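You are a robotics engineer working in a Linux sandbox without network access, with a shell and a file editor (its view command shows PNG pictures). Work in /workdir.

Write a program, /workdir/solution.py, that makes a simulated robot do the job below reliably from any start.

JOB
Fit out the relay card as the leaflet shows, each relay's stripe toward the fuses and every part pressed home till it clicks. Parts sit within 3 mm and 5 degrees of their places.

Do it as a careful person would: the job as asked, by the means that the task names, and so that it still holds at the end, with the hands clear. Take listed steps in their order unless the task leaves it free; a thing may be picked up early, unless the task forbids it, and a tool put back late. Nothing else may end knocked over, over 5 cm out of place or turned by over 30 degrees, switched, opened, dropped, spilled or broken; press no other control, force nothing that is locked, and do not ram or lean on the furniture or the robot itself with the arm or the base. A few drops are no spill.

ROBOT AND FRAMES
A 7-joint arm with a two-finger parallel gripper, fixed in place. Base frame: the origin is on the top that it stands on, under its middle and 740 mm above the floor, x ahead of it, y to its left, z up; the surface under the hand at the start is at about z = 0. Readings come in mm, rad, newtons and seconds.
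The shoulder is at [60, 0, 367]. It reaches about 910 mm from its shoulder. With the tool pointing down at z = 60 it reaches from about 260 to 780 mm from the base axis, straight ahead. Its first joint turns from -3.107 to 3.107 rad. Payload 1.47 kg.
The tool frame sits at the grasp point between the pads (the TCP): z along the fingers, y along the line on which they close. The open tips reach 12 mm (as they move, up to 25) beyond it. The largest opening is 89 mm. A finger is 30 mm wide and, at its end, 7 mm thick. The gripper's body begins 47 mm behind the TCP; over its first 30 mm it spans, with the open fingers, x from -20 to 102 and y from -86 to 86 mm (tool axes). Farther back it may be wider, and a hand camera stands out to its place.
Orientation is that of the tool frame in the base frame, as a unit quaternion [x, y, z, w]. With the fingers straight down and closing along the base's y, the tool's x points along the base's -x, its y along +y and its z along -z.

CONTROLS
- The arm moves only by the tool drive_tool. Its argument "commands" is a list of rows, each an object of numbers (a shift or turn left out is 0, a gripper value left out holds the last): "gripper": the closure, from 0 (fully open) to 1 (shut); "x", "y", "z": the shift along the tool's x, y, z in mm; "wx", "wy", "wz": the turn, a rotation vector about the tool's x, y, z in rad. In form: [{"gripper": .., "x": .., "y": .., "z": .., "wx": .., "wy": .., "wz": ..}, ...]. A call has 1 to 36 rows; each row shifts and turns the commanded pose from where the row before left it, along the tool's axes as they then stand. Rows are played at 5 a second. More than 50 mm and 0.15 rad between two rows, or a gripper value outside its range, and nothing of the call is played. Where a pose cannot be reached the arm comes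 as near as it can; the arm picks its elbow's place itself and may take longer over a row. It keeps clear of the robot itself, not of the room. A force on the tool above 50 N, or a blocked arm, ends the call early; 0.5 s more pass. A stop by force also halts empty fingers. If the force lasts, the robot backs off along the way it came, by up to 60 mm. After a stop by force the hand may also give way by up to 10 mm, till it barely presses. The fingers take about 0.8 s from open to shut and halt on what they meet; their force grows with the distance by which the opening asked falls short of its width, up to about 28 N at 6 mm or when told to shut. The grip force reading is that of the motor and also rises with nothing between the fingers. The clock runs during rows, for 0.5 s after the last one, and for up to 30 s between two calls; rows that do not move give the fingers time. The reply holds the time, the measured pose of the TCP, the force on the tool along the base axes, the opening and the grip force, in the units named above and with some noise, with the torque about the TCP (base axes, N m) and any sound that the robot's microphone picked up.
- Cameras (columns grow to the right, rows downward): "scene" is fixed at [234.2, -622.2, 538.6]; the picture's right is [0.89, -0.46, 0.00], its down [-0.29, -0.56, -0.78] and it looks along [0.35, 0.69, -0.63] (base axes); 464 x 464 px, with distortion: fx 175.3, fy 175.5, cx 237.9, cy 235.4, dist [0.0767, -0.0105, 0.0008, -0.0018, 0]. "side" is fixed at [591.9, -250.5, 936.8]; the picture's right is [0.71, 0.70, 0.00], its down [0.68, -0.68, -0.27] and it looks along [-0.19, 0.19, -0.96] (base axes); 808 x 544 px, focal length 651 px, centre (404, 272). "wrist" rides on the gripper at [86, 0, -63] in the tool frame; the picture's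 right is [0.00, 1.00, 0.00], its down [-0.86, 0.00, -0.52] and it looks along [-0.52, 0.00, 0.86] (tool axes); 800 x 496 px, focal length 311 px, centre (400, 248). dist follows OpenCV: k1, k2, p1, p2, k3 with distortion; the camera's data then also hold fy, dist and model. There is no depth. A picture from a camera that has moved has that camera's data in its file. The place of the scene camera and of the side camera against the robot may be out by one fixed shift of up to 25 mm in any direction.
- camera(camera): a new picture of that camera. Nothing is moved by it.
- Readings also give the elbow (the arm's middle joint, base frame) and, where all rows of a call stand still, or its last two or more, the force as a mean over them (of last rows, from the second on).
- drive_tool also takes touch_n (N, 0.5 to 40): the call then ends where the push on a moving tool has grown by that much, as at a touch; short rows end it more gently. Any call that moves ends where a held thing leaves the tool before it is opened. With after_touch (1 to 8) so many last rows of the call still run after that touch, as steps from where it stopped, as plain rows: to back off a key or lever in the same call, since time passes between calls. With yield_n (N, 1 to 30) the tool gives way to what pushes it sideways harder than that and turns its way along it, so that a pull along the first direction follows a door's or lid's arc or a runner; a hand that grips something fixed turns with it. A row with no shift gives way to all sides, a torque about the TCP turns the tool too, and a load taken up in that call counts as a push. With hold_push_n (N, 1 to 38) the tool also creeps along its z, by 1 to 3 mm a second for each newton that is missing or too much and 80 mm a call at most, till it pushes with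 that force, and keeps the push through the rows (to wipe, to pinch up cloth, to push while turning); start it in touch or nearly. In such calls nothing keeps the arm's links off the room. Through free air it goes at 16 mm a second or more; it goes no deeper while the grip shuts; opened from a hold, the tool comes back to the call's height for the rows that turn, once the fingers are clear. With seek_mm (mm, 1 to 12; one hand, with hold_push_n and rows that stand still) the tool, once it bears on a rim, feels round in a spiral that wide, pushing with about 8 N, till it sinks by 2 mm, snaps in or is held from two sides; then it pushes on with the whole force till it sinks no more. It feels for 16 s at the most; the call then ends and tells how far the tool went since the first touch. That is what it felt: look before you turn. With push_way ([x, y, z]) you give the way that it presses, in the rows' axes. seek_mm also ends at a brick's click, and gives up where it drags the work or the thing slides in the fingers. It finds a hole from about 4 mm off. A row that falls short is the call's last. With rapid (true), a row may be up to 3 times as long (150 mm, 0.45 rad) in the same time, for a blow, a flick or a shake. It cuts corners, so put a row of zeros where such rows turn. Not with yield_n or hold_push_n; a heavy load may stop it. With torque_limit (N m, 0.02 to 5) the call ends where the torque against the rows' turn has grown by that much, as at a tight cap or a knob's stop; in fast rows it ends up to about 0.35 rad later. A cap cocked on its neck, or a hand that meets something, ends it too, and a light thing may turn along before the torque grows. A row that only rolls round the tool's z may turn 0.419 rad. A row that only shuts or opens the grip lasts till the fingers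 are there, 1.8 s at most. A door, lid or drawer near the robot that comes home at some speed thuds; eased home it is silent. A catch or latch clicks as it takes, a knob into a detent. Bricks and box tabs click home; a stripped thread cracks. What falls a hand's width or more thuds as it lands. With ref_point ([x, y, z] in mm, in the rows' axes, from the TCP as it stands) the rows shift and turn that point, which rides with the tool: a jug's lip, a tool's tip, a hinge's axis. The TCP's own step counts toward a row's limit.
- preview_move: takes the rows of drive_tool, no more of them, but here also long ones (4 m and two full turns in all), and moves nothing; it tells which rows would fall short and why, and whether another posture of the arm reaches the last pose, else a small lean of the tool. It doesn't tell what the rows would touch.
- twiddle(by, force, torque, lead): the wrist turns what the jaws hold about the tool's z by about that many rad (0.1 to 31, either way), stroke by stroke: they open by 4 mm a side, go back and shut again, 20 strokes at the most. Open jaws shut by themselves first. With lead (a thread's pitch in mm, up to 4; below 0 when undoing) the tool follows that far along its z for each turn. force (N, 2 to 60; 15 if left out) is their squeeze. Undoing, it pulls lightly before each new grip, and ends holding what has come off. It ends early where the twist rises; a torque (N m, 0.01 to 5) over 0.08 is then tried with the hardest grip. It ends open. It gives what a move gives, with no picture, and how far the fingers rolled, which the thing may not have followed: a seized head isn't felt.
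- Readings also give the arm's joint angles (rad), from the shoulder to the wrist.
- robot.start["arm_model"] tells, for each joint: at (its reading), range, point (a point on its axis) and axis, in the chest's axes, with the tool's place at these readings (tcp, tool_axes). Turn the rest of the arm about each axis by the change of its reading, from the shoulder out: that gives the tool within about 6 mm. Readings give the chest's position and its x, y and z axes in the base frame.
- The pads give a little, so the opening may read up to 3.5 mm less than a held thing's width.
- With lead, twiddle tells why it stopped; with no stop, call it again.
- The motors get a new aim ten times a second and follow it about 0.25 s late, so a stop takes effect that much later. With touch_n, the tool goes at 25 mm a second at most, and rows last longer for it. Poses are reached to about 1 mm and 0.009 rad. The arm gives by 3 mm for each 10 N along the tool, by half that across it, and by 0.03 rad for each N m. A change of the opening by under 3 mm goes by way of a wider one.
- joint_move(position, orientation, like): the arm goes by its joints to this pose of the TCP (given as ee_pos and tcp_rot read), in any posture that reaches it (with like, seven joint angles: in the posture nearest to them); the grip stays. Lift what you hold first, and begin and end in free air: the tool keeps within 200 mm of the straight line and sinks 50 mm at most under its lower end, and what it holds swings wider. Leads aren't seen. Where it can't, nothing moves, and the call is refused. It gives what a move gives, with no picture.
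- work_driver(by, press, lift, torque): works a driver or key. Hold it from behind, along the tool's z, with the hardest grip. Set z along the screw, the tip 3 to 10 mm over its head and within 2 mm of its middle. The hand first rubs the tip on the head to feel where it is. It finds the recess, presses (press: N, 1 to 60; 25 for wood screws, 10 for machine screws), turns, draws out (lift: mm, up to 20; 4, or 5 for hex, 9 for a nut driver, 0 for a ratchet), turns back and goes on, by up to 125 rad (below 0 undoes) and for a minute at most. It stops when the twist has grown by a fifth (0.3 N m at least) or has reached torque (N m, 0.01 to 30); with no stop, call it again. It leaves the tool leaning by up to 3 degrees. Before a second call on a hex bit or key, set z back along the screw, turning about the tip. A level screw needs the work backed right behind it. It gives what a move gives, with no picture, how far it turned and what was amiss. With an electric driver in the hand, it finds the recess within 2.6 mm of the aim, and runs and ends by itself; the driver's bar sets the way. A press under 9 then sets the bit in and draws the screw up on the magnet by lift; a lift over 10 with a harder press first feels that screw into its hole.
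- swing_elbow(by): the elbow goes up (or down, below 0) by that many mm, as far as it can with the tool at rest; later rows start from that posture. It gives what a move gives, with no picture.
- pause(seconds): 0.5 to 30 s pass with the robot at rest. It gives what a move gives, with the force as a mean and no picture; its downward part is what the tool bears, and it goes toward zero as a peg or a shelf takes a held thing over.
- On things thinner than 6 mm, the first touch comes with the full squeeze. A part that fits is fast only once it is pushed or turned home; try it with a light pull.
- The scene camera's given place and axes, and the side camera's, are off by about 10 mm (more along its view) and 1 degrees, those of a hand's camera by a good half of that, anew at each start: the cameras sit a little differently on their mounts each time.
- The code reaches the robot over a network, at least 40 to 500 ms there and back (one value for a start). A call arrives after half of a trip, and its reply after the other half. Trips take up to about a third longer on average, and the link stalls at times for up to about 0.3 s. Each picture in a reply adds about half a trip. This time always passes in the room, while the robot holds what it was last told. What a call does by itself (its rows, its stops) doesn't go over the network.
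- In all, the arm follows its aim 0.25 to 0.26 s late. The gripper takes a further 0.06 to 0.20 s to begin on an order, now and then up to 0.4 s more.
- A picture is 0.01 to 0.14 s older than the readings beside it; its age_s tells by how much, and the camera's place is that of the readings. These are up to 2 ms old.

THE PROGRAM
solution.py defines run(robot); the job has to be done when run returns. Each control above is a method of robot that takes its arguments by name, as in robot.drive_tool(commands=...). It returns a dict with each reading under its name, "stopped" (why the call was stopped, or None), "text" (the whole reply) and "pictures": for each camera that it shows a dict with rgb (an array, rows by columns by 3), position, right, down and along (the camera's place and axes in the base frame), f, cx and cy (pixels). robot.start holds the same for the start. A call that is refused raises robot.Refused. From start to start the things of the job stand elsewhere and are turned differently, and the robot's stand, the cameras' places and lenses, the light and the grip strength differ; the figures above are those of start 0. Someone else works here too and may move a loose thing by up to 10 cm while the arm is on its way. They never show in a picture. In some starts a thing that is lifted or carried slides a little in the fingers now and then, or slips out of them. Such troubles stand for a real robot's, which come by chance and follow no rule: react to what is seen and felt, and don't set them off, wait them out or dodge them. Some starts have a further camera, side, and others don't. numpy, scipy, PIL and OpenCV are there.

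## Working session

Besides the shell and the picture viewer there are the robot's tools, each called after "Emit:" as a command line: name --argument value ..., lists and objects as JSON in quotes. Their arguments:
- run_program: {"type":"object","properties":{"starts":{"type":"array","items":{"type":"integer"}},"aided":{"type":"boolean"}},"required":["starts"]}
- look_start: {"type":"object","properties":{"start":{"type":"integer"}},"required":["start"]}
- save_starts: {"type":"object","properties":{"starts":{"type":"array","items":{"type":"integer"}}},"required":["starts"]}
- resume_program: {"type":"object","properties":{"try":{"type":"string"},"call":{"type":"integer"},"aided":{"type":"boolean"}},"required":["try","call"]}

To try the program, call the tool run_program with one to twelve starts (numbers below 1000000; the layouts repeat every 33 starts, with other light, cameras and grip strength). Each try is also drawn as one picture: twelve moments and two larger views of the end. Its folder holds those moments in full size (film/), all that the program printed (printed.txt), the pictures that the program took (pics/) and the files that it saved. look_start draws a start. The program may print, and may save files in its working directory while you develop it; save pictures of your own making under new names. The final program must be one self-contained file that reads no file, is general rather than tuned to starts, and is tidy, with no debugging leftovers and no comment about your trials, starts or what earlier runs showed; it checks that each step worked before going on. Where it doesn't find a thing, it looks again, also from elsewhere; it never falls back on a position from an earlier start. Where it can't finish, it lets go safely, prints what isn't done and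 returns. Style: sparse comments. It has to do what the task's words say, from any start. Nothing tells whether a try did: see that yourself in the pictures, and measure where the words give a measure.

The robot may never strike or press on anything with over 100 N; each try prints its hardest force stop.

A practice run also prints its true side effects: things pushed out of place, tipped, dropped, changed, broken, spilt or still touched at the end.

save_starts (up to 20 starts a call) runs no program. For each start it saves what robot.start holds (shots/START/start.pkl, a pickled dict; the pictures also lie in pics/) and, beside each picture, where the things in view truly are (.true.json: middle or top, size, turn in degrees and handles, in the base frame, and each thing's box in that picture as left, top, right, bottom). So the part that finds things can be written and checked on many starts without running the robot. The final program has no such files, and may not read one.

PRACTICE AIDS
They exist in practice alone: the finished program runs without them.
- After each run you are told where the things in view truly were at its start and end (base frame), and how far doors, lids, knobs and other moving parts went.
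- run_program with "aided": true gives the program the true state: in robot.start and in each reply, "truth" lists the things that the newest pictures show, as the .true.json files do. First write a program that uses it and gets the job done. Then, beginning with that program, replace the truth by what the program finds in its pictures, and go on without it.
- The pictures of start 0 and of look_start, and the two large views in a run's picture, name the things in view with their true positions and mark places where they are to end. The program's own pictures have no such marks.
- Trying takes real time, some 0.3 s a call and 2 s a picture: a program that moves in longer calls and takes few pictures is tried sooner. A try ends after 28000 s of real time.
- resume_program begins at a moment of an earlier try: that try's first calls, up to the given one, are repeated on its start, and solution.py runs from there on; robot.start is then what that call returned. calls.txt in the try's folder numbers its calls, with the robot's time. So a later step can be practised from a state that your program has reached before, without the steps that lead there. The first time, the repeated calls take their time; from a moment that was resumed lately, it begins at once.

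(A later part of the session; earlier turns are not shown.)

```bash
cd /workdir/dev && cat src/a_geom.py src/b_things.py src/c_arm.py
```

```text
"""Fits out the relay card: finds each part with the hand camera, picks it up and presses it home."""
import collections
import contextlib
import functools
import itertools

import cv2
import numpy as np
from scipy.optimize import least_squares
from scipy.spatial.transform import Rotation as Rot

X, Y, Z = EYE = np.eye(3)
CORNERS = np.array(list(itertools.product((-1, 1), repeat=3)))


class Trouble(Exception):
    """A step did not work out."""


class Unreachable(Trouble):
    """The arm has no way to a pose."""


# ---------------------------------------------------------------- geometry (mm, rad; poses are 4 x 4)

def unit(v):
    return v / (norm(v)[..., None] + 1e-12)


def norm(v):
    return np.sqrt((np.asarray(v) ** 2).sum(-1))


def frame(R=EYE, p=(0, 0, 0)):
    R, p = np.asarray(R, float), np.asarray(p, float)
    T = np.zeros(np.broadcast_shapes(R.shape[:-2], p.shape[:-1]) + (4, 4))
    T[..., :3, :3], T[..., :3, 3], T[..., 3, 3] = R, p, 1
    return T


def rot(v):
    v = np.array(v, float)
    return Rot.from_rotvec(v.reshape(-1, 3)).as_matrix().reshape(v.shape + (3,))


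def rotvec(T):
    return Rot.from_matrix(T[..., :3, :3].reshape(-1, 3, 3)).as_rotvec().reshape(T.shape[:-2] + (3,))


def flat(x, y, z, yaw):
    x, y, z, yaw = np.broadcast_arrays(x, y, z, yaw)
    return frame(rot(yaw[..., None] * Z), np.stack([x, y, z], -1))


def inv(T):
    R = T[..., :3, :3].swapaxes(-1, -2)
    return frame(R, -(R @ T[..., :3, 3:])[..., 0])


def carry(T, P):
    """Points [n, 3] through one pose or many; laid out by coordinate in memory, which is much faster."""
    return (T[..., :3, :3] @ P.swapaxes(-1, -2) + T[..., :3, 3:]).swapaxes(-1, -2)


def at(T, p):
    return T[..., :3, :3] @ np.asarray(p, float) + T[..., :3, 3]


def shifted(T, d):
    return frame(T[..., :3, :3], T[..., :3, 3] + d)


def nudged(T, step):
    """T shifted by step[:3] and turned about its origin by step[3:], along the outer axes."""
    return frame(rot(step[..., 3:]) @ T[..., :3, :3], T[..., :3, 3] + step[..., :3])


def grid(*axes):
    return np.stack(np.meshgrid(*axes, indexing='ij'), -1).reshape(-1, len(axes))


def box(x, y, z):
    """A box as (middle, half size); a single number stands for the range -n..n."""
    lo, hi = np.array([(-v, v) if np.isscalar(v) else sorted(v) for v in (x, y, z)], float).T
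    return np.array([(lo + hi) / 2, (hi - lo) / 2])


def block(x, y, wide, long, z):
    return box((x - wide / 2, x + wide / 2), (y - long / 2, y + long / 2), z)


def corners(boxes):
    return np.concatenate([c + CORNERS * h for c, h in boxes])


def distance(P, solids):
    """Signed distance from points to the nearest of the solids, a list of (pose, boxes)."""
    best = np.full(P.shape[:-1], 1e4)
    for T, boxes in solids:
        Q = (P - T[:3, 3]) @ T[:3, :3]
        for c, h in boxes:
            d = np.abs(Q - c) - h
            best = np.minimum(best, norm(np.maximum(d, 0)) + np.minimum(d.max(-1), 0))
    return best


def separation(R, t, a, b):
    """Widest separating gap between a box of half size a and boxes of half size b posed by R, t."""
    A = np.abs(R)
    gap = np.maximum((np.abs(t) - a - A @ b).max(1), (np.abs((t[:, None] @ R)[:, 0]) - b - a @ A).max(1))
    n, m = [1, 2, 0], [2, 0, 1]
    across = np.abs(t[:, m, None] * R[:, n] - t[:, n, None] * R[:, m])
    across -= a[n, None] * A[:, m] + a[m, None] * A[:, n] + b[n] * A[:, :, m] + b[m] * A[:, :, n]
    length = np.sqrt(np.maximum(1 - R * R, 1e-9))
    return np.maximum(gap, np.where(length > .05, across / length, -1e4).max((1, 2)))


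def clearance(poses, boxes, solids, cap=8.):
    """For each pose, the least gap (up to cap) between the boxes riding on it and the solids."""
    best = np.full(len(poses), cap)
    for T, others in solids:
        local = inv(T) @ poses
        R, spread = local[:, :3, :3], np.abs(local[:, :3, :3])
        for c, h in boxes:
            middle, extent = at(local, c), spread @ h
            for oc, oh in others:
                i = np.flatnonzero((np.abs(middle - oc) - extent - oh).max(1) < best)
                if len(i):
                    best[i] = np.minimum(best[i], separation(R[i], middle[i] - oc, oh, h))
    return best


def facing(P, normals, eye):
    """The cosines under which surface points [n, 3] show from eyes [..., 3]."""
    far = np.sqrt((eye * eye).sum(-1, keepdims=True) - 2 * eye @ P.T + (P * P).sum(1))
    return (eye @ normals.T - (P * normals).sum(1)) / far


def hidden(P, eye, solids):
    """Whether the solids stand between the points [..., n, 3] and the eyes."""
    out = np.zeros(np.broadcast_shapes(P.shape, eye.shape)[:-1], bool)
    for T, boxes in solids:
        start = carry(inv(T), P).astype(np.float32)
        step = 1 / (carry(inv(T), np.atleast_2d(eye)) - start + 1e-6).astype(np.float32)
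        size = np.abs(step)
        for c, h in np.float32(boxes):
            mid, half = (c - start) * step, size * (h - .2)
            enter, leave = (mid - half).max(-1), (mid + half).min(-1)
            out |= (enter < leave) & (leave > 0) & (enter < 1)
    return out


# ---------------------------------------------------------------- the things

BODY, DARK, METAL, OTHER = range(4)


class Shape:
    """Boxes and flat marks as the camera sees them, sampled along their edges and over their faces."""

    def __init__(self, pieces, step=2., bevel=0.):
        self.pieces = pieces
        self.boxes = [b for b, _ in pieces if b[1].min() > 0]
        self.middle = pieces[0][0][0]
        edges, skin = [], []
        for n, ((c, h), paint) in enumerate(pieces):
            spots = [np.linspace(-s, s, int(2 * s / step) + 2) for s in h]
            spots = [(s[1:] + s[:-1]) / 2 for s in spots]
            sides = [(-1, 1) if h[i] else (np.sign(c[i] - self.middle[i]),) for i in range(3)]
            for i, j, k in (0, 1, 2), (1, 2, 0), (2, 0, 1):
                for a, b in itertools.product(sides[j], sides[k]) if h[i] > 1 else ():
                    u, v = a * EYE[j], b * EYE[k]
                    faces = np.r_[u if h[k] else v, v if h[j] else u]
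                    edges += [np.r_[c + (u + v) * h + s * EYE[i], EYE[i], faces, 2 * h[i] / len(spots[i]), n]
                              for s in spots[i]]
                for a in sides[i] if h[j] * h[k] and paint != OTHER else ():
                    cells = grid(spots[j], spots[k])
                    skin += [np.r_[c + a * h * EYE[i] + s @ EYE[[j, k]], a * EYE[i], 4 * h[j] * h[k] / len(cells), paint]
                             for s in cells]
        edges, skin = np.asfortranarray(edges), np.reshape(skin, (-1, 8))
        self.edge, self.along, self.face, self.flank = np.split(edges[:, :12], 4, 1)
        self.length, self.bevel = edges[:, 12], bevel * (edges[:, 13] == 0)
        marked = distance(skin[:, :3], [(frame(), [b for b, _ in pieces if b[1].min() == 0])]) < .4
        skin = np.asfortranarray(skin[~marked | (skin[:, 7] != BODY)])
        self.skin, self.normal, self.area, self.paint = skin[:, :3], skin[:, 3:6], skin[:, 6], skin[:, 7].astype(int)

    def outline(self, eye):
        """The edge points as they show from eyes [..., 3] in the shape's own frame, and which do show."""
        a, b = facing(self.edge, self.face, eye), facing(self.edge, self.flank, eye)
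        crease = (a > 0) & (b > 0)
        u, v = np.where(crease, 1, np.abs(b)), np.where(crease, 1, np.abs(a))
        u, v = (self.bevel * (w / np.sqrt(u * u + v * v + 1e-12) - 1) for w in (u, v))
        P = self.edge.T + u[..., None, :] * self.face.T + v[..., None, :] * self.flank.T
        return P.swapaxes(-1, -2), np.where(crease, np.minimum(a, b), np.maximum(a, b)) > .12


class Kind:
    """A sort of part. Its origin is in the middle of its body, and its legs point down."""

    def __init__(self, size, legs, paint, marks, bevel, symmetric):
        self.half = np.array(size) / 2
        pieces = [(block(0, 0, size[0], size[1], (0, size[2])), BODY)] + [(b, paint) for b in legs] + marks
        pieces = [(b - [self.half * Z, 0 * Z], paint) for b, paint in pieces]
        self.shape, self.rough = Shape(pieces, 1.6, bevel), Shape(pieces[:1], 5, bevel)
        self.boxes = self.shape.boxes
        self.legs = -corners(legs)[:, 2].min()
        self.turns = flat(0, 0, 0, [0, np.pi][:1 + symmetric])
        alike = [R for R in Rot.create_group('O').as_matrix() if norm(np.abs(R) @ self.half - self.half) < 2.5]
        self.alike = frame([R for R in alike if not symmetric or R[:, 0].sum() > 0])


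def terminal(long, poles):
    ys = (np.arange(poles) - (poles - 1) / 2) * 5.08
    marks = [(block(x, y, 0, 3.3, (4.2, 9.2)), DARK) for x in (-7.5, 7.5) for y in ys]
    marks += [(block(0, y, 3.4, 3.4, (18, 18)), METAL) for y in ys]
    return Kind((15, long, 18), [block(0, 0, 10, long - 2.2, (-8, 0))], BODY, marks, .7, True)


def pins(thick, wide, z):
    return [block(x, y, *((wide, thick) if x + y == 16 else (thick, wide)), z) for x in (-8, 8) for y in (-8, 8)]


def blades(thick, wide, z):
    return [block(0, y, thick, wide, z) for y in (-8, 8)]


RELAY = Kind((28, 28, 26), pins(1.1, 6, (-10, 0)), METAL, [(box(12, (-12.8, -7.8), (26, 26)), DARK)], 1.2, False)
FUSE = Kind((9, 29, 21), blades(.6, 8, (-12, 0)), METAL, [], .9, True)
SHORT, LONG = terminal(24, 4), terminal(34, 6)

# Each kind's socket: width, length, height above the table, and its openings.
SOCKETS = {RELAY: (31.5, 31.5, 41, pins(3.8, 8.8, (0, 0))), FUSE: (13.6, 35.7, 41, blades(4, 10.8, (0, 0))),
           SHORT: (16, 28.2, 37, [box(5.4, 11.1, 0)]), LONG: (16, 38.2, 37, [box(5.4, 16.1, 0)])}

# The leaflet's steps, with each part's place on the card: x runs along the rows, y from the fuses to the relays.
STEPS = [('orange relay', RELAY, 'orange', -65, 30), ('blue relay', RELAY, 'blue', 0, 30),
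         ('white relay', RELAY, 'white', 65, 30), ('red fuse', FUSE, 'red', -82, -30),
         ('yellow fuse', FUSE, 'yellow', -46, -30), ('green fuse', FUSE, 'green', -10, -30),
         ('short terminal block', SHORT, 'grey', 34, -30), ('long terminal block', LONG, 'green', 78, -30)]


def socket(kind, x, y):
    wide, long, top, openings = SOCKETS[kind]
    return [block(x, y, wide, long, (27, top))] + [b + [(x, y, top), 0 * Z] for b in openings]


def fixture(boxes, step):
    return Shape([(b, OTHER) for b in boxes], step)


CARD = fixture([block(0, -.55, 225, 134.9, (10, 18.7)), block(0, -.6, 210, 120.1, (25.7, 26.9))]
               + [b for _, kind, _, x, y in STEPS for b in socket(kind, x, y)], 3.5)
ROUGH_CARD = fixture(CARD.boxes, 11)
BOARD = fixture([block(0, 34.5, 640, 280, (0, 9))] + [block(x, -34, 24, 44, (9, 23)) for x in (160, 215, 270)], 6)
SLOPE = frame(rot(-.535 * X))
LEAFLET = fixture([box(210, (0, 1), (0, 303))] + [box((x, x + 100), 0, (12, 143)) for x in range(-200, 200, 100)], 6)


# ---------------------------------------------------------------- the arm

OPEN = 88.7
SAFE = 105
BASE = [(frame(), [box((-175, 141), (-132, 217), (66, 101)), box((-140, 100), (-95, 180), (0, 70)),
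                   block(60, 0, 140, 140, (100, 440)), block(-110, 173, 110, 110, (100, 1200))])]


def reach(gap):
    """How far the finger tips stand beyond the TCP."""
    return np.sqrt(55 ** 2 - (gap / 2 - 8.5) ** 2) - 30


def fingers(gap, shut=None):
    """The fingers' boxes in the tool frame, with the room they sweep as they shut."""
    shut = gap if shut is None else shut
    tip, back = max(reach(gap), reach(shut)), min(reach(gap), reach(shut))
    steps = ((7, back - 7, tip), (13, back - 24, tip - 6.5), (22, back - 42, tip - 23), (34, back - 72, tip - 40))
    return [box(15, (s * shut / 2, s * (gap / 2 + t)), (a, b)) for s in (-1, 1) for t, a, b in steps]


def palm(gap):
    wide = max(56, gap / 2 + 42)
    return [box(21, wide, (-80, -45)), box(39, wide, (-160, -76)), box((-60, 0), 40, (-160, -84)),
            box((20, 103), 27, (-115, -46))]


class Kinematics:
    LINKS = np.array([110, 75, 65, 65, 65, 75, 50, 50, 50])

    def __init__(self, start):
        model = start['arm_model']
        chest = frame(np.array(start['chest axes']).T, start['chest position'])
        self.rest = np.array(model['at'])
        self.low, self.high = np.array(model['range']).T + [[.1], [-.1]]
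        self.high[3] -= .15
        self.point = carry(chest, np.array(model['point']))
        self.axis = unit(np.array(model['axis']) @ chest[:3, :3].T)
        self.tool = chest @ frame(Rot.from_matrix(np.array(model['tool_axes']).T).as_matrix(), model['tcp'])

    def forward(self, q):
        """Tool poses, joint points and Jacobians for rows of joint angles."""
        R, t, points, axes = np.tile(EYE, (len(q), 1, 1)), np.zeros((len(q), 3)), [], []
        for p, a, d in zip(self.point, self.axis, (q - self.rest).T[..., None, None]):
            points.append(R @ p + t)
            axes.append(R @ a)
            K = np.cross(EYE, a)
            R = R @ (EYE + np.sin(d) * K + (1 - np.cos(d)) * (K @ K))
            t = points[-1] - R @ p
        T, points, axes = frame(R, t) @ self.tool, np.stack(points, 1), np.stack(axes, 1)
        J = np.concatenate([np.cross(axes, T[:, None, :3, 3] - points) / 300, axes], 2)
        return T, points, J.swapaxes(1, 2)

    def follow(self, goals, q, rounds=12, relax=0):
        """Joint angles near q that reach the goals, and whether they do so away from singular postures."""
        for i in range(rounds + 1):
            T, _, J = self.forward(q)
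            miss = np.hstack([(goals - T)[:, :3, 3] / 300, rotvec(goals @ inv(T))])
            JJ = J @ J.swapaxes(1, 2)
            if i == rounds:
                return q, (norm(miss) < .004) & (np.linalg.eigvalsh(JJ)[:, 0] > .06 ** 2)
            drift = np.zeros_like(q)
            if i < relax:
                drift = .3 * (np.clip(q, self.low + .3, self.high - .3) - q)
                drift[:, 2] -= .25 * q[:, 2]
            rest = miss[..., None] - J @ drift[..., None]
            step = drift + (J.swapaxes(1, 2) @ np.linalg.solve(JJ + 2e-3 * np.eye(6), rest))[..., 0]
            q = np.clip(q + step / np.maximum(1, 2 * np.abs(step).max(1, keepdims=True)), self.low, self.high)

    def bring(self, q, places):
        """The postures q with shoulder and elbow changed so that the TCP comes to the places."""
        q, joints = q.copy(), [0, 1, 3]
        for _ in range(8):
            T, _, J = self.forward(q)
            step = np.linalg.pinv(J[:, :3, joints], .02) @ (places - T[:, :3, 3])[..., None] / 300
            q[:, joints] += step[..., 0].clip(-.3, .3)
        return q.clip(self.low, self.high)

    def room(self, q, solids):
        """Gap between the arm's links and the solids."""
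        T, P, _ = self.forward(q)
        balls = [P[:, 3] + s * (P[:, 5] - P[:, 3]) for s in np.linspace(0, 1, 6)]
        balls += [at(T, -d * Z) for d in (170, 210, 255)]
        gaps = distance(np.stack(balls, 1), solids) - self.LINKS
        return gaps[:, 1:].min(1)

    def rises(self, T, q):
        """Whether the tool can go straight up from T, in a posture near q."""
        return self.follow(shifted(T, Z * [[0], [45], [90]]), np.tile(q, (3, 1)))[1].all()

    def solve(self, goals, solids):
        """The most natural posture for each goal and its cost, which is infinite out of reach."""
        wrists = grid([-1.2, 1.2], [.9], [-2.1, 0, 2.1])
        n, goals = len(wrists), np.repeat(goals, len(wrists), 0)
        centre = at(goals, -200 * Z) - self.point[0]
        q = np.zeros((len(goals), 7))
        q[:, 0], q[:, 1], q[:, 3] = np.arctan2(centre[:, 1], centre[:, 0]), .3, 2
        q[:, 4:] = np.tile(wrists, (len(goals) // n, 1))
        q, ok = self.follow(goals, q, 28, 20)
        cramped = np.maximum(0, .35 - np.minimum(q - self.low, self.high - q)).sum(1)
        cost = 1.5 * np.abs(q[:, 2]) + .3 * np.abs(q[:, 4]) + 6 * cramped + 2 * np.maximum(0, 1 - q[:, 3])
        cost = np.where(ok & (self.room(q, solids) > 5), cost, np.inf).reshape(-1, n)
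        return q.reshape(-1, n, 7)[np.arange(len(cost)), cost.argmin(1)], cost.min(1)


class Arm:
    """Moves the tool and keeps track of the commanded pose, on which the rows of drive_tool build."""

    def __init__(self, robot):
        self.robot, self.now = robot, robot.start
        self.kin = Kinematics(robot.start)
        self.aim = self.pose
        self.load = []
        self.clicked = False

    @property
    def pose(self):
        return frame(Rot.from_quat(self.now['tcp_rot']).as_matrix(), self.now['ee_pos'])

    @property
    def q(self):
        return np.array(self.now['joint angles'])

    @property
    def gap(self):
        return self.now['finger_gap']

    @property
    def force(self):
        return np.array(self.now.get('mean force', self.now['contact_force']))

    @property
    def miss(self):
        return at(self.pose, 30 * Z) - at(self.aim, 30 * Z)

    @property
    def boxes(self):
        return fingers(self.gap) + palm(self.gap) + self.load

    def listen(self, reply):
        self.clicked |= any(sound in str(reply.get('heard')) for sound in ('snap', 'click'))

    def call(self, name, **args):
        try:
            self.now = getattr(self.robot, name)(**args)
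        except self.robot.Refused as why:
            raise Unreachable(f'a move was refused: {why}') from None
        self.listen(self.now)
        return self.now['stopped']

    def check(self, stopped):
        if self.load and self.gap < 4:
            raise Trouble('it has slipped out of the fingers')
        if stopped:
            raise Trouble(stopped)

    def line(self, goal, step=40., gap=None, still=0, **guard):
        """Goes straight to the goal; returns why it stopped short, if it did."""
        start = self.aim
        shift, turn = (goal - start)[:3, 3], rotvec(inv(start) @ goal)
        n = int(np.ceil(max(norm(shift) / step, norm(turn) / .14, 1)))
        rows = [dict(zip(('x', 'y', 'z', 'wx', 'wy', 'wz'), map(float, np.r_[shift @ R, turn] / n)))
                for R in start[:3, :3] @ rot(np.arange(n)[:, None] / n * turn)]
        if gap is not None:
            rows[0]['gripper'] = float(np.clip(1 - gap / OPEN, 0, 1))
        rows += [{'x': 0.}] * still
        for i in range(0, len(rows), 36):
            stopped = self.call('drive_tool', commands=rows[i:i + 36], **guard)
            if stopped:
                self.aim = self.pose
                if "row's line" in stopped:
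                    done = np.clip((self.aim - start)[:3, 3] @ shift / (shift @ shift + 1e-9), 0, 1)
                    self.aim = frame(start[:3, :3] @ rot(done * turn), start[:3, 3] + done * shift)
                return stopped
        self.aim = goal
        return None

    def must(self, goal, step=40., **how):
        self.check(self.line(goal, step, **how))

    def trim(self):
        """Allows for the lasting share of what the finger tips miss, in the moves to come."""
        self.aim = shifted(self.aim, .6 * self.miss)

    def settle(self, goal, step=4., **guard):
        """Goes to a goal close by as exactly as the arm can."""
        for _ in range(3):
            self.trim()
            self.must(goal, step, still=1, **guard)
            if norm(self.miss[:2]) < .9:
                return

    def grip(self, gap):
        return self.line(self.aim, gap=gap, still=4)

    def raised(self, T, height=SAFE):
        return shifted(T, Z * max(0, height - carry(T, corners(self.boxes))[:, 2].min()))

    def rise(self):
        for _ in range(2):
            if self.raised(self.aim, SAFE - 3)[2, 3] > self.aim[2, 3]:
                self.line(self.raised(self.aim), 25)

    def ways(self, start, end):
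        """Rows of joint waypoints, the better ones first; a load goes low and straight if it can."""
        steps = np.linspace(start, end, 5)
        places = self.kin.forward(steps)[0][:, :3, 3]
        line = np.linspace(places[0], places[-1], 5)
        if not self.load or norm(places - line).max() < 60:
            yield [start, end]
        for lift, inward in (10, 0), (30, .15), (70, 0), (70, .25), (30, -.2):
            aims = line[1:-1] * [1 - inward, 1 - inward, 1] + lift * Z
            yield [start, *self.kin.bring(steps[1:-1], aims), end]
        yield [start, end]
        rng = np.random.default_rng(0)
        offsets = rng.normal(size=(400, 7)) * [.3, .5, .2, .4, .4, .4, .5] * rng.random((400, 1)) * 2.5
        for offset in sorted(offsets, key=norm):
            yield [start, np.clip(steps[2] + offset, self.kin.low, self.kin.high), end]

    def route(self, start, end, solids):
        """Joint waypoints from start to end that keep clear of the solids."""
        def least_gap(q):
            return min(clearance(self.kin.forward(q)[0], self.boxes, solids, 25.).min(), self.kin.room(q, solids).min())

        need = min(20, least_gap(np.array([start, end])) - 1.5)
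        for way in self.ways(start, end):
            legs = list(zip(way, way[1:]))
            if least_gap(np.vstack([np.linspace(a, b, 60 // len(legs)) for a, b in legs])) > need:
                counts = [int((np.abs(b - a) / [.9, 1, 1, 1.2, 1.8, 1.8, 3]).max()) + 1 for a, b in legs]
                return np.vstack([np.linspace(a, b, n + 1)[1:] for (a, b), n in zip(legs, counts)])
        raise Unreachable('there is no free way')

    def swing(self, q, T=None, halvings=4):
        """Goes to the posture by the joints; what the robot refuses as a whole, it may do in halves."""
        T = self.kin.forward(q[None])[0][0] if T is None else T
        try:
            stopped = self.call('joint_move', position=T[:3, 3].tolist(), like=q.tolist(),
                                orientation=Rot.from_matrix(T[:3, :3]).as_quat().tolist())
        except Unreachable:
            if not halvings:
                raise
            self.swing((self.q + q) / 2, None, halvings - 1)
            return self.swing(q, T, halvings - 1)
        self.aim = self.pose if stopped else T
        self.check(stopped)

    def travel(self, goal, q, solids):
        """Lifts the hand over the work, swings it across and lowers it to the goal."""
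        self.rise()
        top = self.raised(goal)
        q = self.kin.follow(top[None], q[None])[0][0]
        for via in self.route(self.q, q, solids + [(frame(), [box(2000, 2000, (-50, 62))])])[:-1]:
            self.swing(via)
        self.swing(q, top)
        self.must(goal, 20, still=1)
```

```bash
cd /workdir/dev && cat src/e_plan.py
```

```text
# ---------------------------------------------------------------- the scene and the choice of grips

# A grip is the part's pose in the tool frame.
Plan = collections.namedtuple('Plan', 'cost grip width gap way q')
FACES = frame(rot(np.array([0 * Z, Y, -Y, X, -X, 2 * X]) * np.pi / 2))
# How unwelcome it is to leave a part upright, on each of its sides, or on its head.
RESTS = {RELAY: (0, 6, 6, 6, 6, 12), FUSE: (99, 0, 0, 8, 8, 10), SHORT: (0, 3, 3, 5, 5, 12), LONG: (0, 3, 3, 7, 7, 12)}


class Part:
    def __init__(self, name, kind, colour, x, y):
        self.name, self.kind, self.colour = name, kind, colour
        self.seat = flat(x, y, SOCKETS[kind][2] + kind.half[2], 0)
        self.pose = self.doubted = None
        # Where it was looked for in vain, where grips on it failed, and the hand poses tried on it.
        self.blanks, self.misses, self.tried = [], [], []
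        self.sure = self.clicked = self.home = False
        self.moves = self.presses = 0


def count_near(places, pose):
    return sum(norm(place - pose[:3, 3]) < 15 for place in places)


def lean(hands):
    return np.arccos(np.clip(-hands[..., 2, 2], -1, 1))


def fingertip(tilt):
    """Poses of the shut hand, pointing down but for the tilts, with its lowest edge at the origin."""
    return frame(rot((np.pi + tilt)[:, None] * Y)) @ frame(p=-15 * np.sign(tilt)[:, None] * X - reach(0) * Z)


def repeats(hands, tried):
    """What it costs to come again to hand poses like those tried before."""
    return sum(3 * np.exp(-(norm((hands - T)[:, :3, 3]) / 12) ** 2 - (norm(rotvec(hands @ inv(T))) / .35) ** 2)
               for T in tried)


@functools.cache
def holds(kind, axis):
    """Grips flush with the part's x or y faces: their width, the grips, what each costs, and its family."""
    width, (wide, high) = 2 * kind.half[axis], kind.half[[1 - axis, 2]]
    x, z = grid(np.arange(-24, 25, 4), reach(width) + np.arange(-14, 18, .7)).T
    face = grid(np.linspace(-1, 1, 25)[1::2] * wide, [0], np.linspace(-1, 1, 25)[1::2] * high)
    found = []
    for step in range(48):
        grips = frame(rot((step / 24 + 1) * np.pi * Y), np.c_[x, 0 * x, z])
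        P = carry(grips, face)
        touch = np.clip(np.minimum(15 - np.abs(P[..., 0]), reach(width) - P[..., 2]) + .5, 0, 1)
        area = touch.mean(1) * 4 * wide * high
        middle = touch @ face / (touch.sum(1, keepdims=True) + 1e-6)
        cost = 90 / (area + 1e-6) + np.abs(middle[:, 0]) / 5 + np.abs(middle[:, 2] - high / 4) / 10 + np.abs(x) / 60
        keep = area > 28
        found += [(grips[keep] @ flat(0, 0, 0, (k - axis) * np.pi / 2), cost[keep], np.full(keep.sum(), 4 * step + k))
                  for k in (1, 3)]
    return width, *map(np.concatenate, zip(*found))


def pinches(kind, pose):
    """Like holds, but level grips from any side, on corners or skewed faces: good enough to shift the part."""
    P, found = np.vstack([kind.shape.skin[::3], kind.shape.edge]) @ pose[:3, :3].T, []
    x, height = grid(np.arange(-28, 29, 2), P[:, 2].min() + np.array([1.2, 2, 4, 8, 14])).T
    for family, (yaw, tilt) in enumerate(grid(np.arange(36) * np.pi / 18, np.radians(np.arange(-60, 61, 10)))):
        R = rot(yaw * Z) @ rot((np.pi + tilt) * Y)
        Q, tip = P @ R, (height - x * R[2, 0] + 15 * abs(R[2, 0])) / R[2, 2]
        inset = np.minimum(15 - np.abs(Q[:, 0] - x[:, None]), tip[:, None] - Q[:, 2])
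        sides = []
        for y in Q[:, 1], -Q[:, 1]:
            inner, level, outer = (np.where(inset > margin, y, -99).max(1) for margin in (2, 0, -2))
            touch = (inset > 0) & (y > level[:, None] - .8)
            sides.append((level, (outer - inner) / 4, touch @ Q / (touch.sum(1, keepdims=True) + 1e-6)))
        level, slope, contact = map(np.array, zip(*sides))
        width = level.sum(0)
        askew = np.maximum(slope.max(0), norm((contact[0] - contact[1])[:, ::2]) / np.maximum(width, 1))
        cost = 4 + 8 * askew + norm(contact.mean(0)[:, ::2]) / 5 + 15 / (1 + (inset > 0).mean(1) * 50)
        for k in np.flatnonzero((askew < .36) & (width > 7)):
            hand = frame(R, pose[:3, 3] + R @ [x[k], (level[0, k] - level[1, k]) / 2, tip[k] - reach(width[k])])
            found.append((np.ceil(width[k] / 2) * 2, inv(hand) @ pose, cost[k], family))
    widths, *columns = map(np.array, zip(*found)) if found else [[]]
    return [(width, *(column[widths == width] for column in columns)) for width in np.unique(widths)]


def resting(kind):
    """The part's poses as it lies at the origin on each of its faces."""
    return shifted(FACES, -Z * carry(FACES, corners(kind.boxes))[..., 2].min(1, keepdims=True))


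def ranked(cost):
    """The indices of the finite costs, cheapest first."""
    return np.argsort(cost)[:np.isfinite(cost).sum()]


class Scene:
    """What is known to stand where."""

    def __init__(self, kin, card, doubt=80):
        self.kin, self.card, self.board, self.doubt = kin, card, card, doubt
        self.leaflet = None
        self.parts = [Part(*step) for step in STEPS]

    def loose(self):
        return [p for p in self.parts if not p.home]

    def move_card(self, card):
        self.card = card
        for p in self.parts:
            if p.home:
                p.pose = card @ p.seat

    def misfit(self, part):
        return mismatch(part.pose @ part.kind.turns, self.card @ part.seat).min()

    def plugged(self, part):
        """Whether the part stands with its legs in its socket."""
        local = inv(self.card @ part.seat) @ part.pose @ part.kind.turns
        return (norm(at(local, -part.kind.half * Z)[0, :2]) < 2.5 and local[0, 2, 3] < part.kind.legs - 2
                and norm(rotvec(local)).min() < .2)

    def ground(self):
        return [(self.board, [box(2000, 2000, (-50, 0)), BOARD.boxes[0]])]

    def tall(self):
        """The robot's stand, the wall with its shelf, and the leaflet or the room in which it may be."""
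        d = self.doubt
        room = [box(2000, (410 - d, 900), (0, 2000)), box(2000, (150 - d, 900), (680, 2000))]
        leaflet = self.leaflet, [box(213, (0, 200), (7, 306))]
        if self.leaflet is None:
            leaflet = self.board @ flat(0, 193 - d, 0, 0) @ SLOPE, [box(310 + d, (0, 200), (0, 315))]
        return BASE + [(self.board, room), leaflet]

    def things(self, *but, card=True):
        return (self.tall() + [(self.board, BOARD.boxes[1:])] + [(self.card, CARD.boxes)] * card
                + [(p.pose, p.kind.boxes) for p in self.parts if p.pose is not None and p not in but])

    def solids(self, *but):
        return self.ground() + self.things(*but)

    def tightness(self, hands, width, gap, things, least):
        """What it costs to bring the hand so near to things; infinite where it might touch them."""
        cost = np.where(lean(hands) < 1.2, 0, np.inf)
        tips = fingers(gap, width)
        for boxes, solids, need, scale, weight in ((tips, self.ground(), least, .5, .3), (tips, things, least, 2, 2.5),
                                                   (palm(gap), self.ground() + things, 4, 4, 2)):
            i = np.flatnonzero(np.isfinite(cost))
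            spare = clearance(hands[i], boxes, solids, need + 3 * scale) - need
            cost[i] += np.where(spare < 0, np.inf, weight * (np.exp(-spare / scale) - .05))
        return cost

    def landings(self, kind, grips, width):
        """For each grip and each face, the part's pose lying on it at the origin, and what that costs."""
        hands = resting(kind) @ inv(grips)[:, None]
        drop = np.maximum(0, np.maximum(*(need - carry(hands, corners(boxes))[..., 2].min(-1) for boxes, need in
                                          ((fingers(width + 10, width), .8), (palm(width + 10), 8)))))
        cost = RESTS[kind] + 2 * lean(hands) ** 2 + 3 * np.minimum(drop, 2) + drop / 2
        return shifted(resting(kind), drop[..., None] * Z), np.where(lean(hands) < 1.15, cost, np.inf)

    def way_out(self, part, grip, gap, things):
        """A direction in which the open hand can come and the part can leave, if there is one."""
        hand, steps = part.pose @ inv(grip), np.array([[4], [10], [18], [28], [38], [50]])
        boxes = fingers(gap) + palm(gap)
        rub = min(clearance(part.pose[None], part.kind.boxes, things)[0], 1) - 1.5
        for way in unit(Z - hand[2, 1] * hand[:3, 1]), -hand[:3, 2]:
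            path = shifted(hand, np.vstack([steps * way, 50 * way + 2 * steps * Z]))
            if (clearance(path, boxes, things).min() > .8 and way[2] > .3
                    and clearance(path @ grip, part.kind.boxes, things).min() > rub):
                return way
        return None

    def options(self, part, pose, direct, around, rough=False):
        """The best grips of all families, in batches of costs, grips, widths and openings, cheaper ones first."""
        kind, found = part.kind, []
        for width, grips, cost, family in pinches(kind, pose) if rough else (holds(kind, 0), holds(kind, 1)):
            hands = pose @ inv(grips)
            cost = cost + .7 * lean(hands) ** 2 + direct * 2.5 * lean(grips) ** 2 + repeats(hands, part.tried)
            i = np.flatnonzero((lean(hands) < 1.2) & (lean(grips) < (1.1 if direct else 4)))
            i = i[clearance(hands[i], fingers(width + 6, width)[::4], self.ground(), 2.) >= 1]
            i = i[np.argsort(cost[i])]
            i = np.r_[i[:1500], i[1500::len(i) // 3000 + 1]]
            picks = np.array([self.tightness(hands[i], width, width + extra, around, 1) + charge
                              for extra, charge in ((14, 0), (6, 1.2))])
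            free = np.isfinite(picks.min(0))
            i, picks, gaps = i[free], picks.min(0)[free], width + np.array([14, 6])[picks.argmin(0)[free]]
            for goal in self.card @ part.seat @ kind.turns if direct else [None]:
                total = cost[i] + picks + (self.tightness(goal @ inv(grips[i]), width, width + 9, self.things(part), 2.5)
                                           if direct else self.landings(kind, grips[i], width)[1].min(1))
                best = ranked(total)[np.unique(family[i][ranked(total)], return_index=True)[1]]
                found += [(total[k], grips[i[k]], width, gaps[k], goal) for k in best]
        found.sort(key=lambda option: option[0])
        for first in range(0, len(found), 60):
            cost, grips, widths, gaps, goals = map(np.array, zip(*found[first:first + 60]))
            yield cost + (.6 * self.kin.solve(goals @ inv(grips), self.solids())[1] if direct else 0), grips, widths, gaps

    def plan(self, part, direct, rough=False):
        """The best way to pick the part up: to go straight into its socket, or else to be set down better."""
        things = nearby(self.things(part), part.pose[:3, 3], 260)
        for cost, grips, widths, gaps in self.options(part, part.pose, direct, things, rough):
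            hands = part.pose @ inv(grips)
            q, effort = self.kin.solve(hands, self.solids())
            cost = cost + .6 * effort
            for k in ranked(cost):
                way = self.way_out(part, grips[k], gaps[k], things)
                if way is not None and self.kin.rises(shifted(hands[k], 50 * way), q[k]):
                    return Plan(cost[k], grips[k], widths[k], gaps[k], way, q[k])
        return None

    def stroke(self, part):
        """Where the shut fingers can begin to push the part out of a tight place, which way, and the posture."""
        things, body = nearby(self.things(part), part.pose[:3, 3], 260), [(part.pose, part.kind.boxes)]
        heading, yaw, tilt, height = grid(np.arange(16) * np.pi / 8 + rotvec(self.card)[2], np.arange(4) * np.pi / 2,
                                          [-.5, 0, .5], np.arange(-6, 13, 3)).T
        ways, backs = rot(heading[:, None] * Z)[:, :, 0], np.arange(48, 0, -2)
        hands = shifted(flat(0, 0, height, heading + yaw) @ fingertip(tilt), part.pose[:3, 3])
        meets = np.array([clearance(shifted(hands, -back * ways + 2 * Z), fingers(0), body) < 0 for back in backs])
        hands = shifted(hands, -ways * (backs[meets.argmax(0), None] + 6))
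        cost = np.where(meets.any(0), height / 3 + 2 * np.abs(tilt) + repeats(hands, part.tried), np.inf)
        for shift in 30 * Z, 12 * Z, 0 * Z, 8 * ways, 16 * ways, 24 * ways:
            cost += self.tightness(shifted(hands, shift), 0, 0, things, 1.5) / 3
        for far in 8, 18:
            cost -= clearance(shifted(part.pose, 2 * Z + far * ways), part.kind.boxes, things, 2.)
        q, effort = self.kin.solve(hands, self.solids())
        for k in ranked(cost + .6 * effort + 8 * (clearance(shifted(hands, 12 * Z), fingers(0), body) < 1))[:1]:
            return hands[k], ways[k], q[k]
        raise Trouble('there is no way to get at it')

    def seating(self, part, grip, width):
        """The way round in which the held part goes in best, and the arm's posture for it."""
        seats = part.seat @ part.kind.turns
        hands = self.card @ seats @ inv(grip)
        q, effort = self.kin.solve(hands, self.solids())
        for k in ranked(.6 * effort + self.tightness(hands, width, width + 9, self.things(), 1))[:1]:
            return seats[k], q[k]
        raise Trouble('it cannot go in as it is held')

    def free_spots(self, part):
        """A few open spots on the board, and what each costs."""
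        spots = carry(self.board, grid(np.arange(-290, 291, 20), np.arange(-75, 146, 20), [9]))
        room, chosen = distance(spots, self.things(part)), []
        cost = (np.abs(norm(spots[:, :2]) - 450) / 80 + 6 * np.exp(-room / 25) + np.where(room < 36, np.inf, 0)
                + 6 * np.exp(-distance(spots + 100 * Z, self.tall()) / 60))
        for k in ranked(cost):
            if len(chosen) < 5 and all(norm(spots[k] - spots[j]) > 80 for j in chosen):
                chosen.append(k)
        return spots[chosen], cost[chosen]

    def places(self, part, grip, width):
        """Poses in which to set the held part down for a good next grip, best first, with the arm's posture."""
        (spots, charges), things = self.free_spots(part), self.things(part)
        stands = np.concatenate([flat(*spot, np.arange(12) * np.pi / 6) for spot in spots])
        rests, costs = (a[0] for a in self.landings(part.kind, grip[None], width))
        for face in ranked(costs):
            poses, settled = stands @ rests[face], stands @ resting(part.kind)[face]
            q, effort = self.kin.solve(poses @ inv(grip), self.solids())
            later = np.full(len(poses), 14.)
            for cost, grips, widths, _ in itertools.islice(self.options(part, settled[0], True, []), 1):
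                for k in ranked(cost)[:10]:
                    hands = settled @ inv(grips[k])
                    later = np.minimum(later, cost[k] + .6 * self.kin.solve(hands, self.solids())[1]
                                       + self.tightness(hands, widths[k], widths[k] + 20, things, .5))
            cost = np.repeat(charges, 12) / 2 + effort / 3 + later
            used = set()
            for k in ranked(cost + self.tightness(poses @ inv(grip), width, width + 10, things, .3)):
                if k // 12 not in used and self.kin.rises(poses[k] @ inv(grip), q[k]):
                    used.add(k // 12)
                    yield poses[k], q[k]
```

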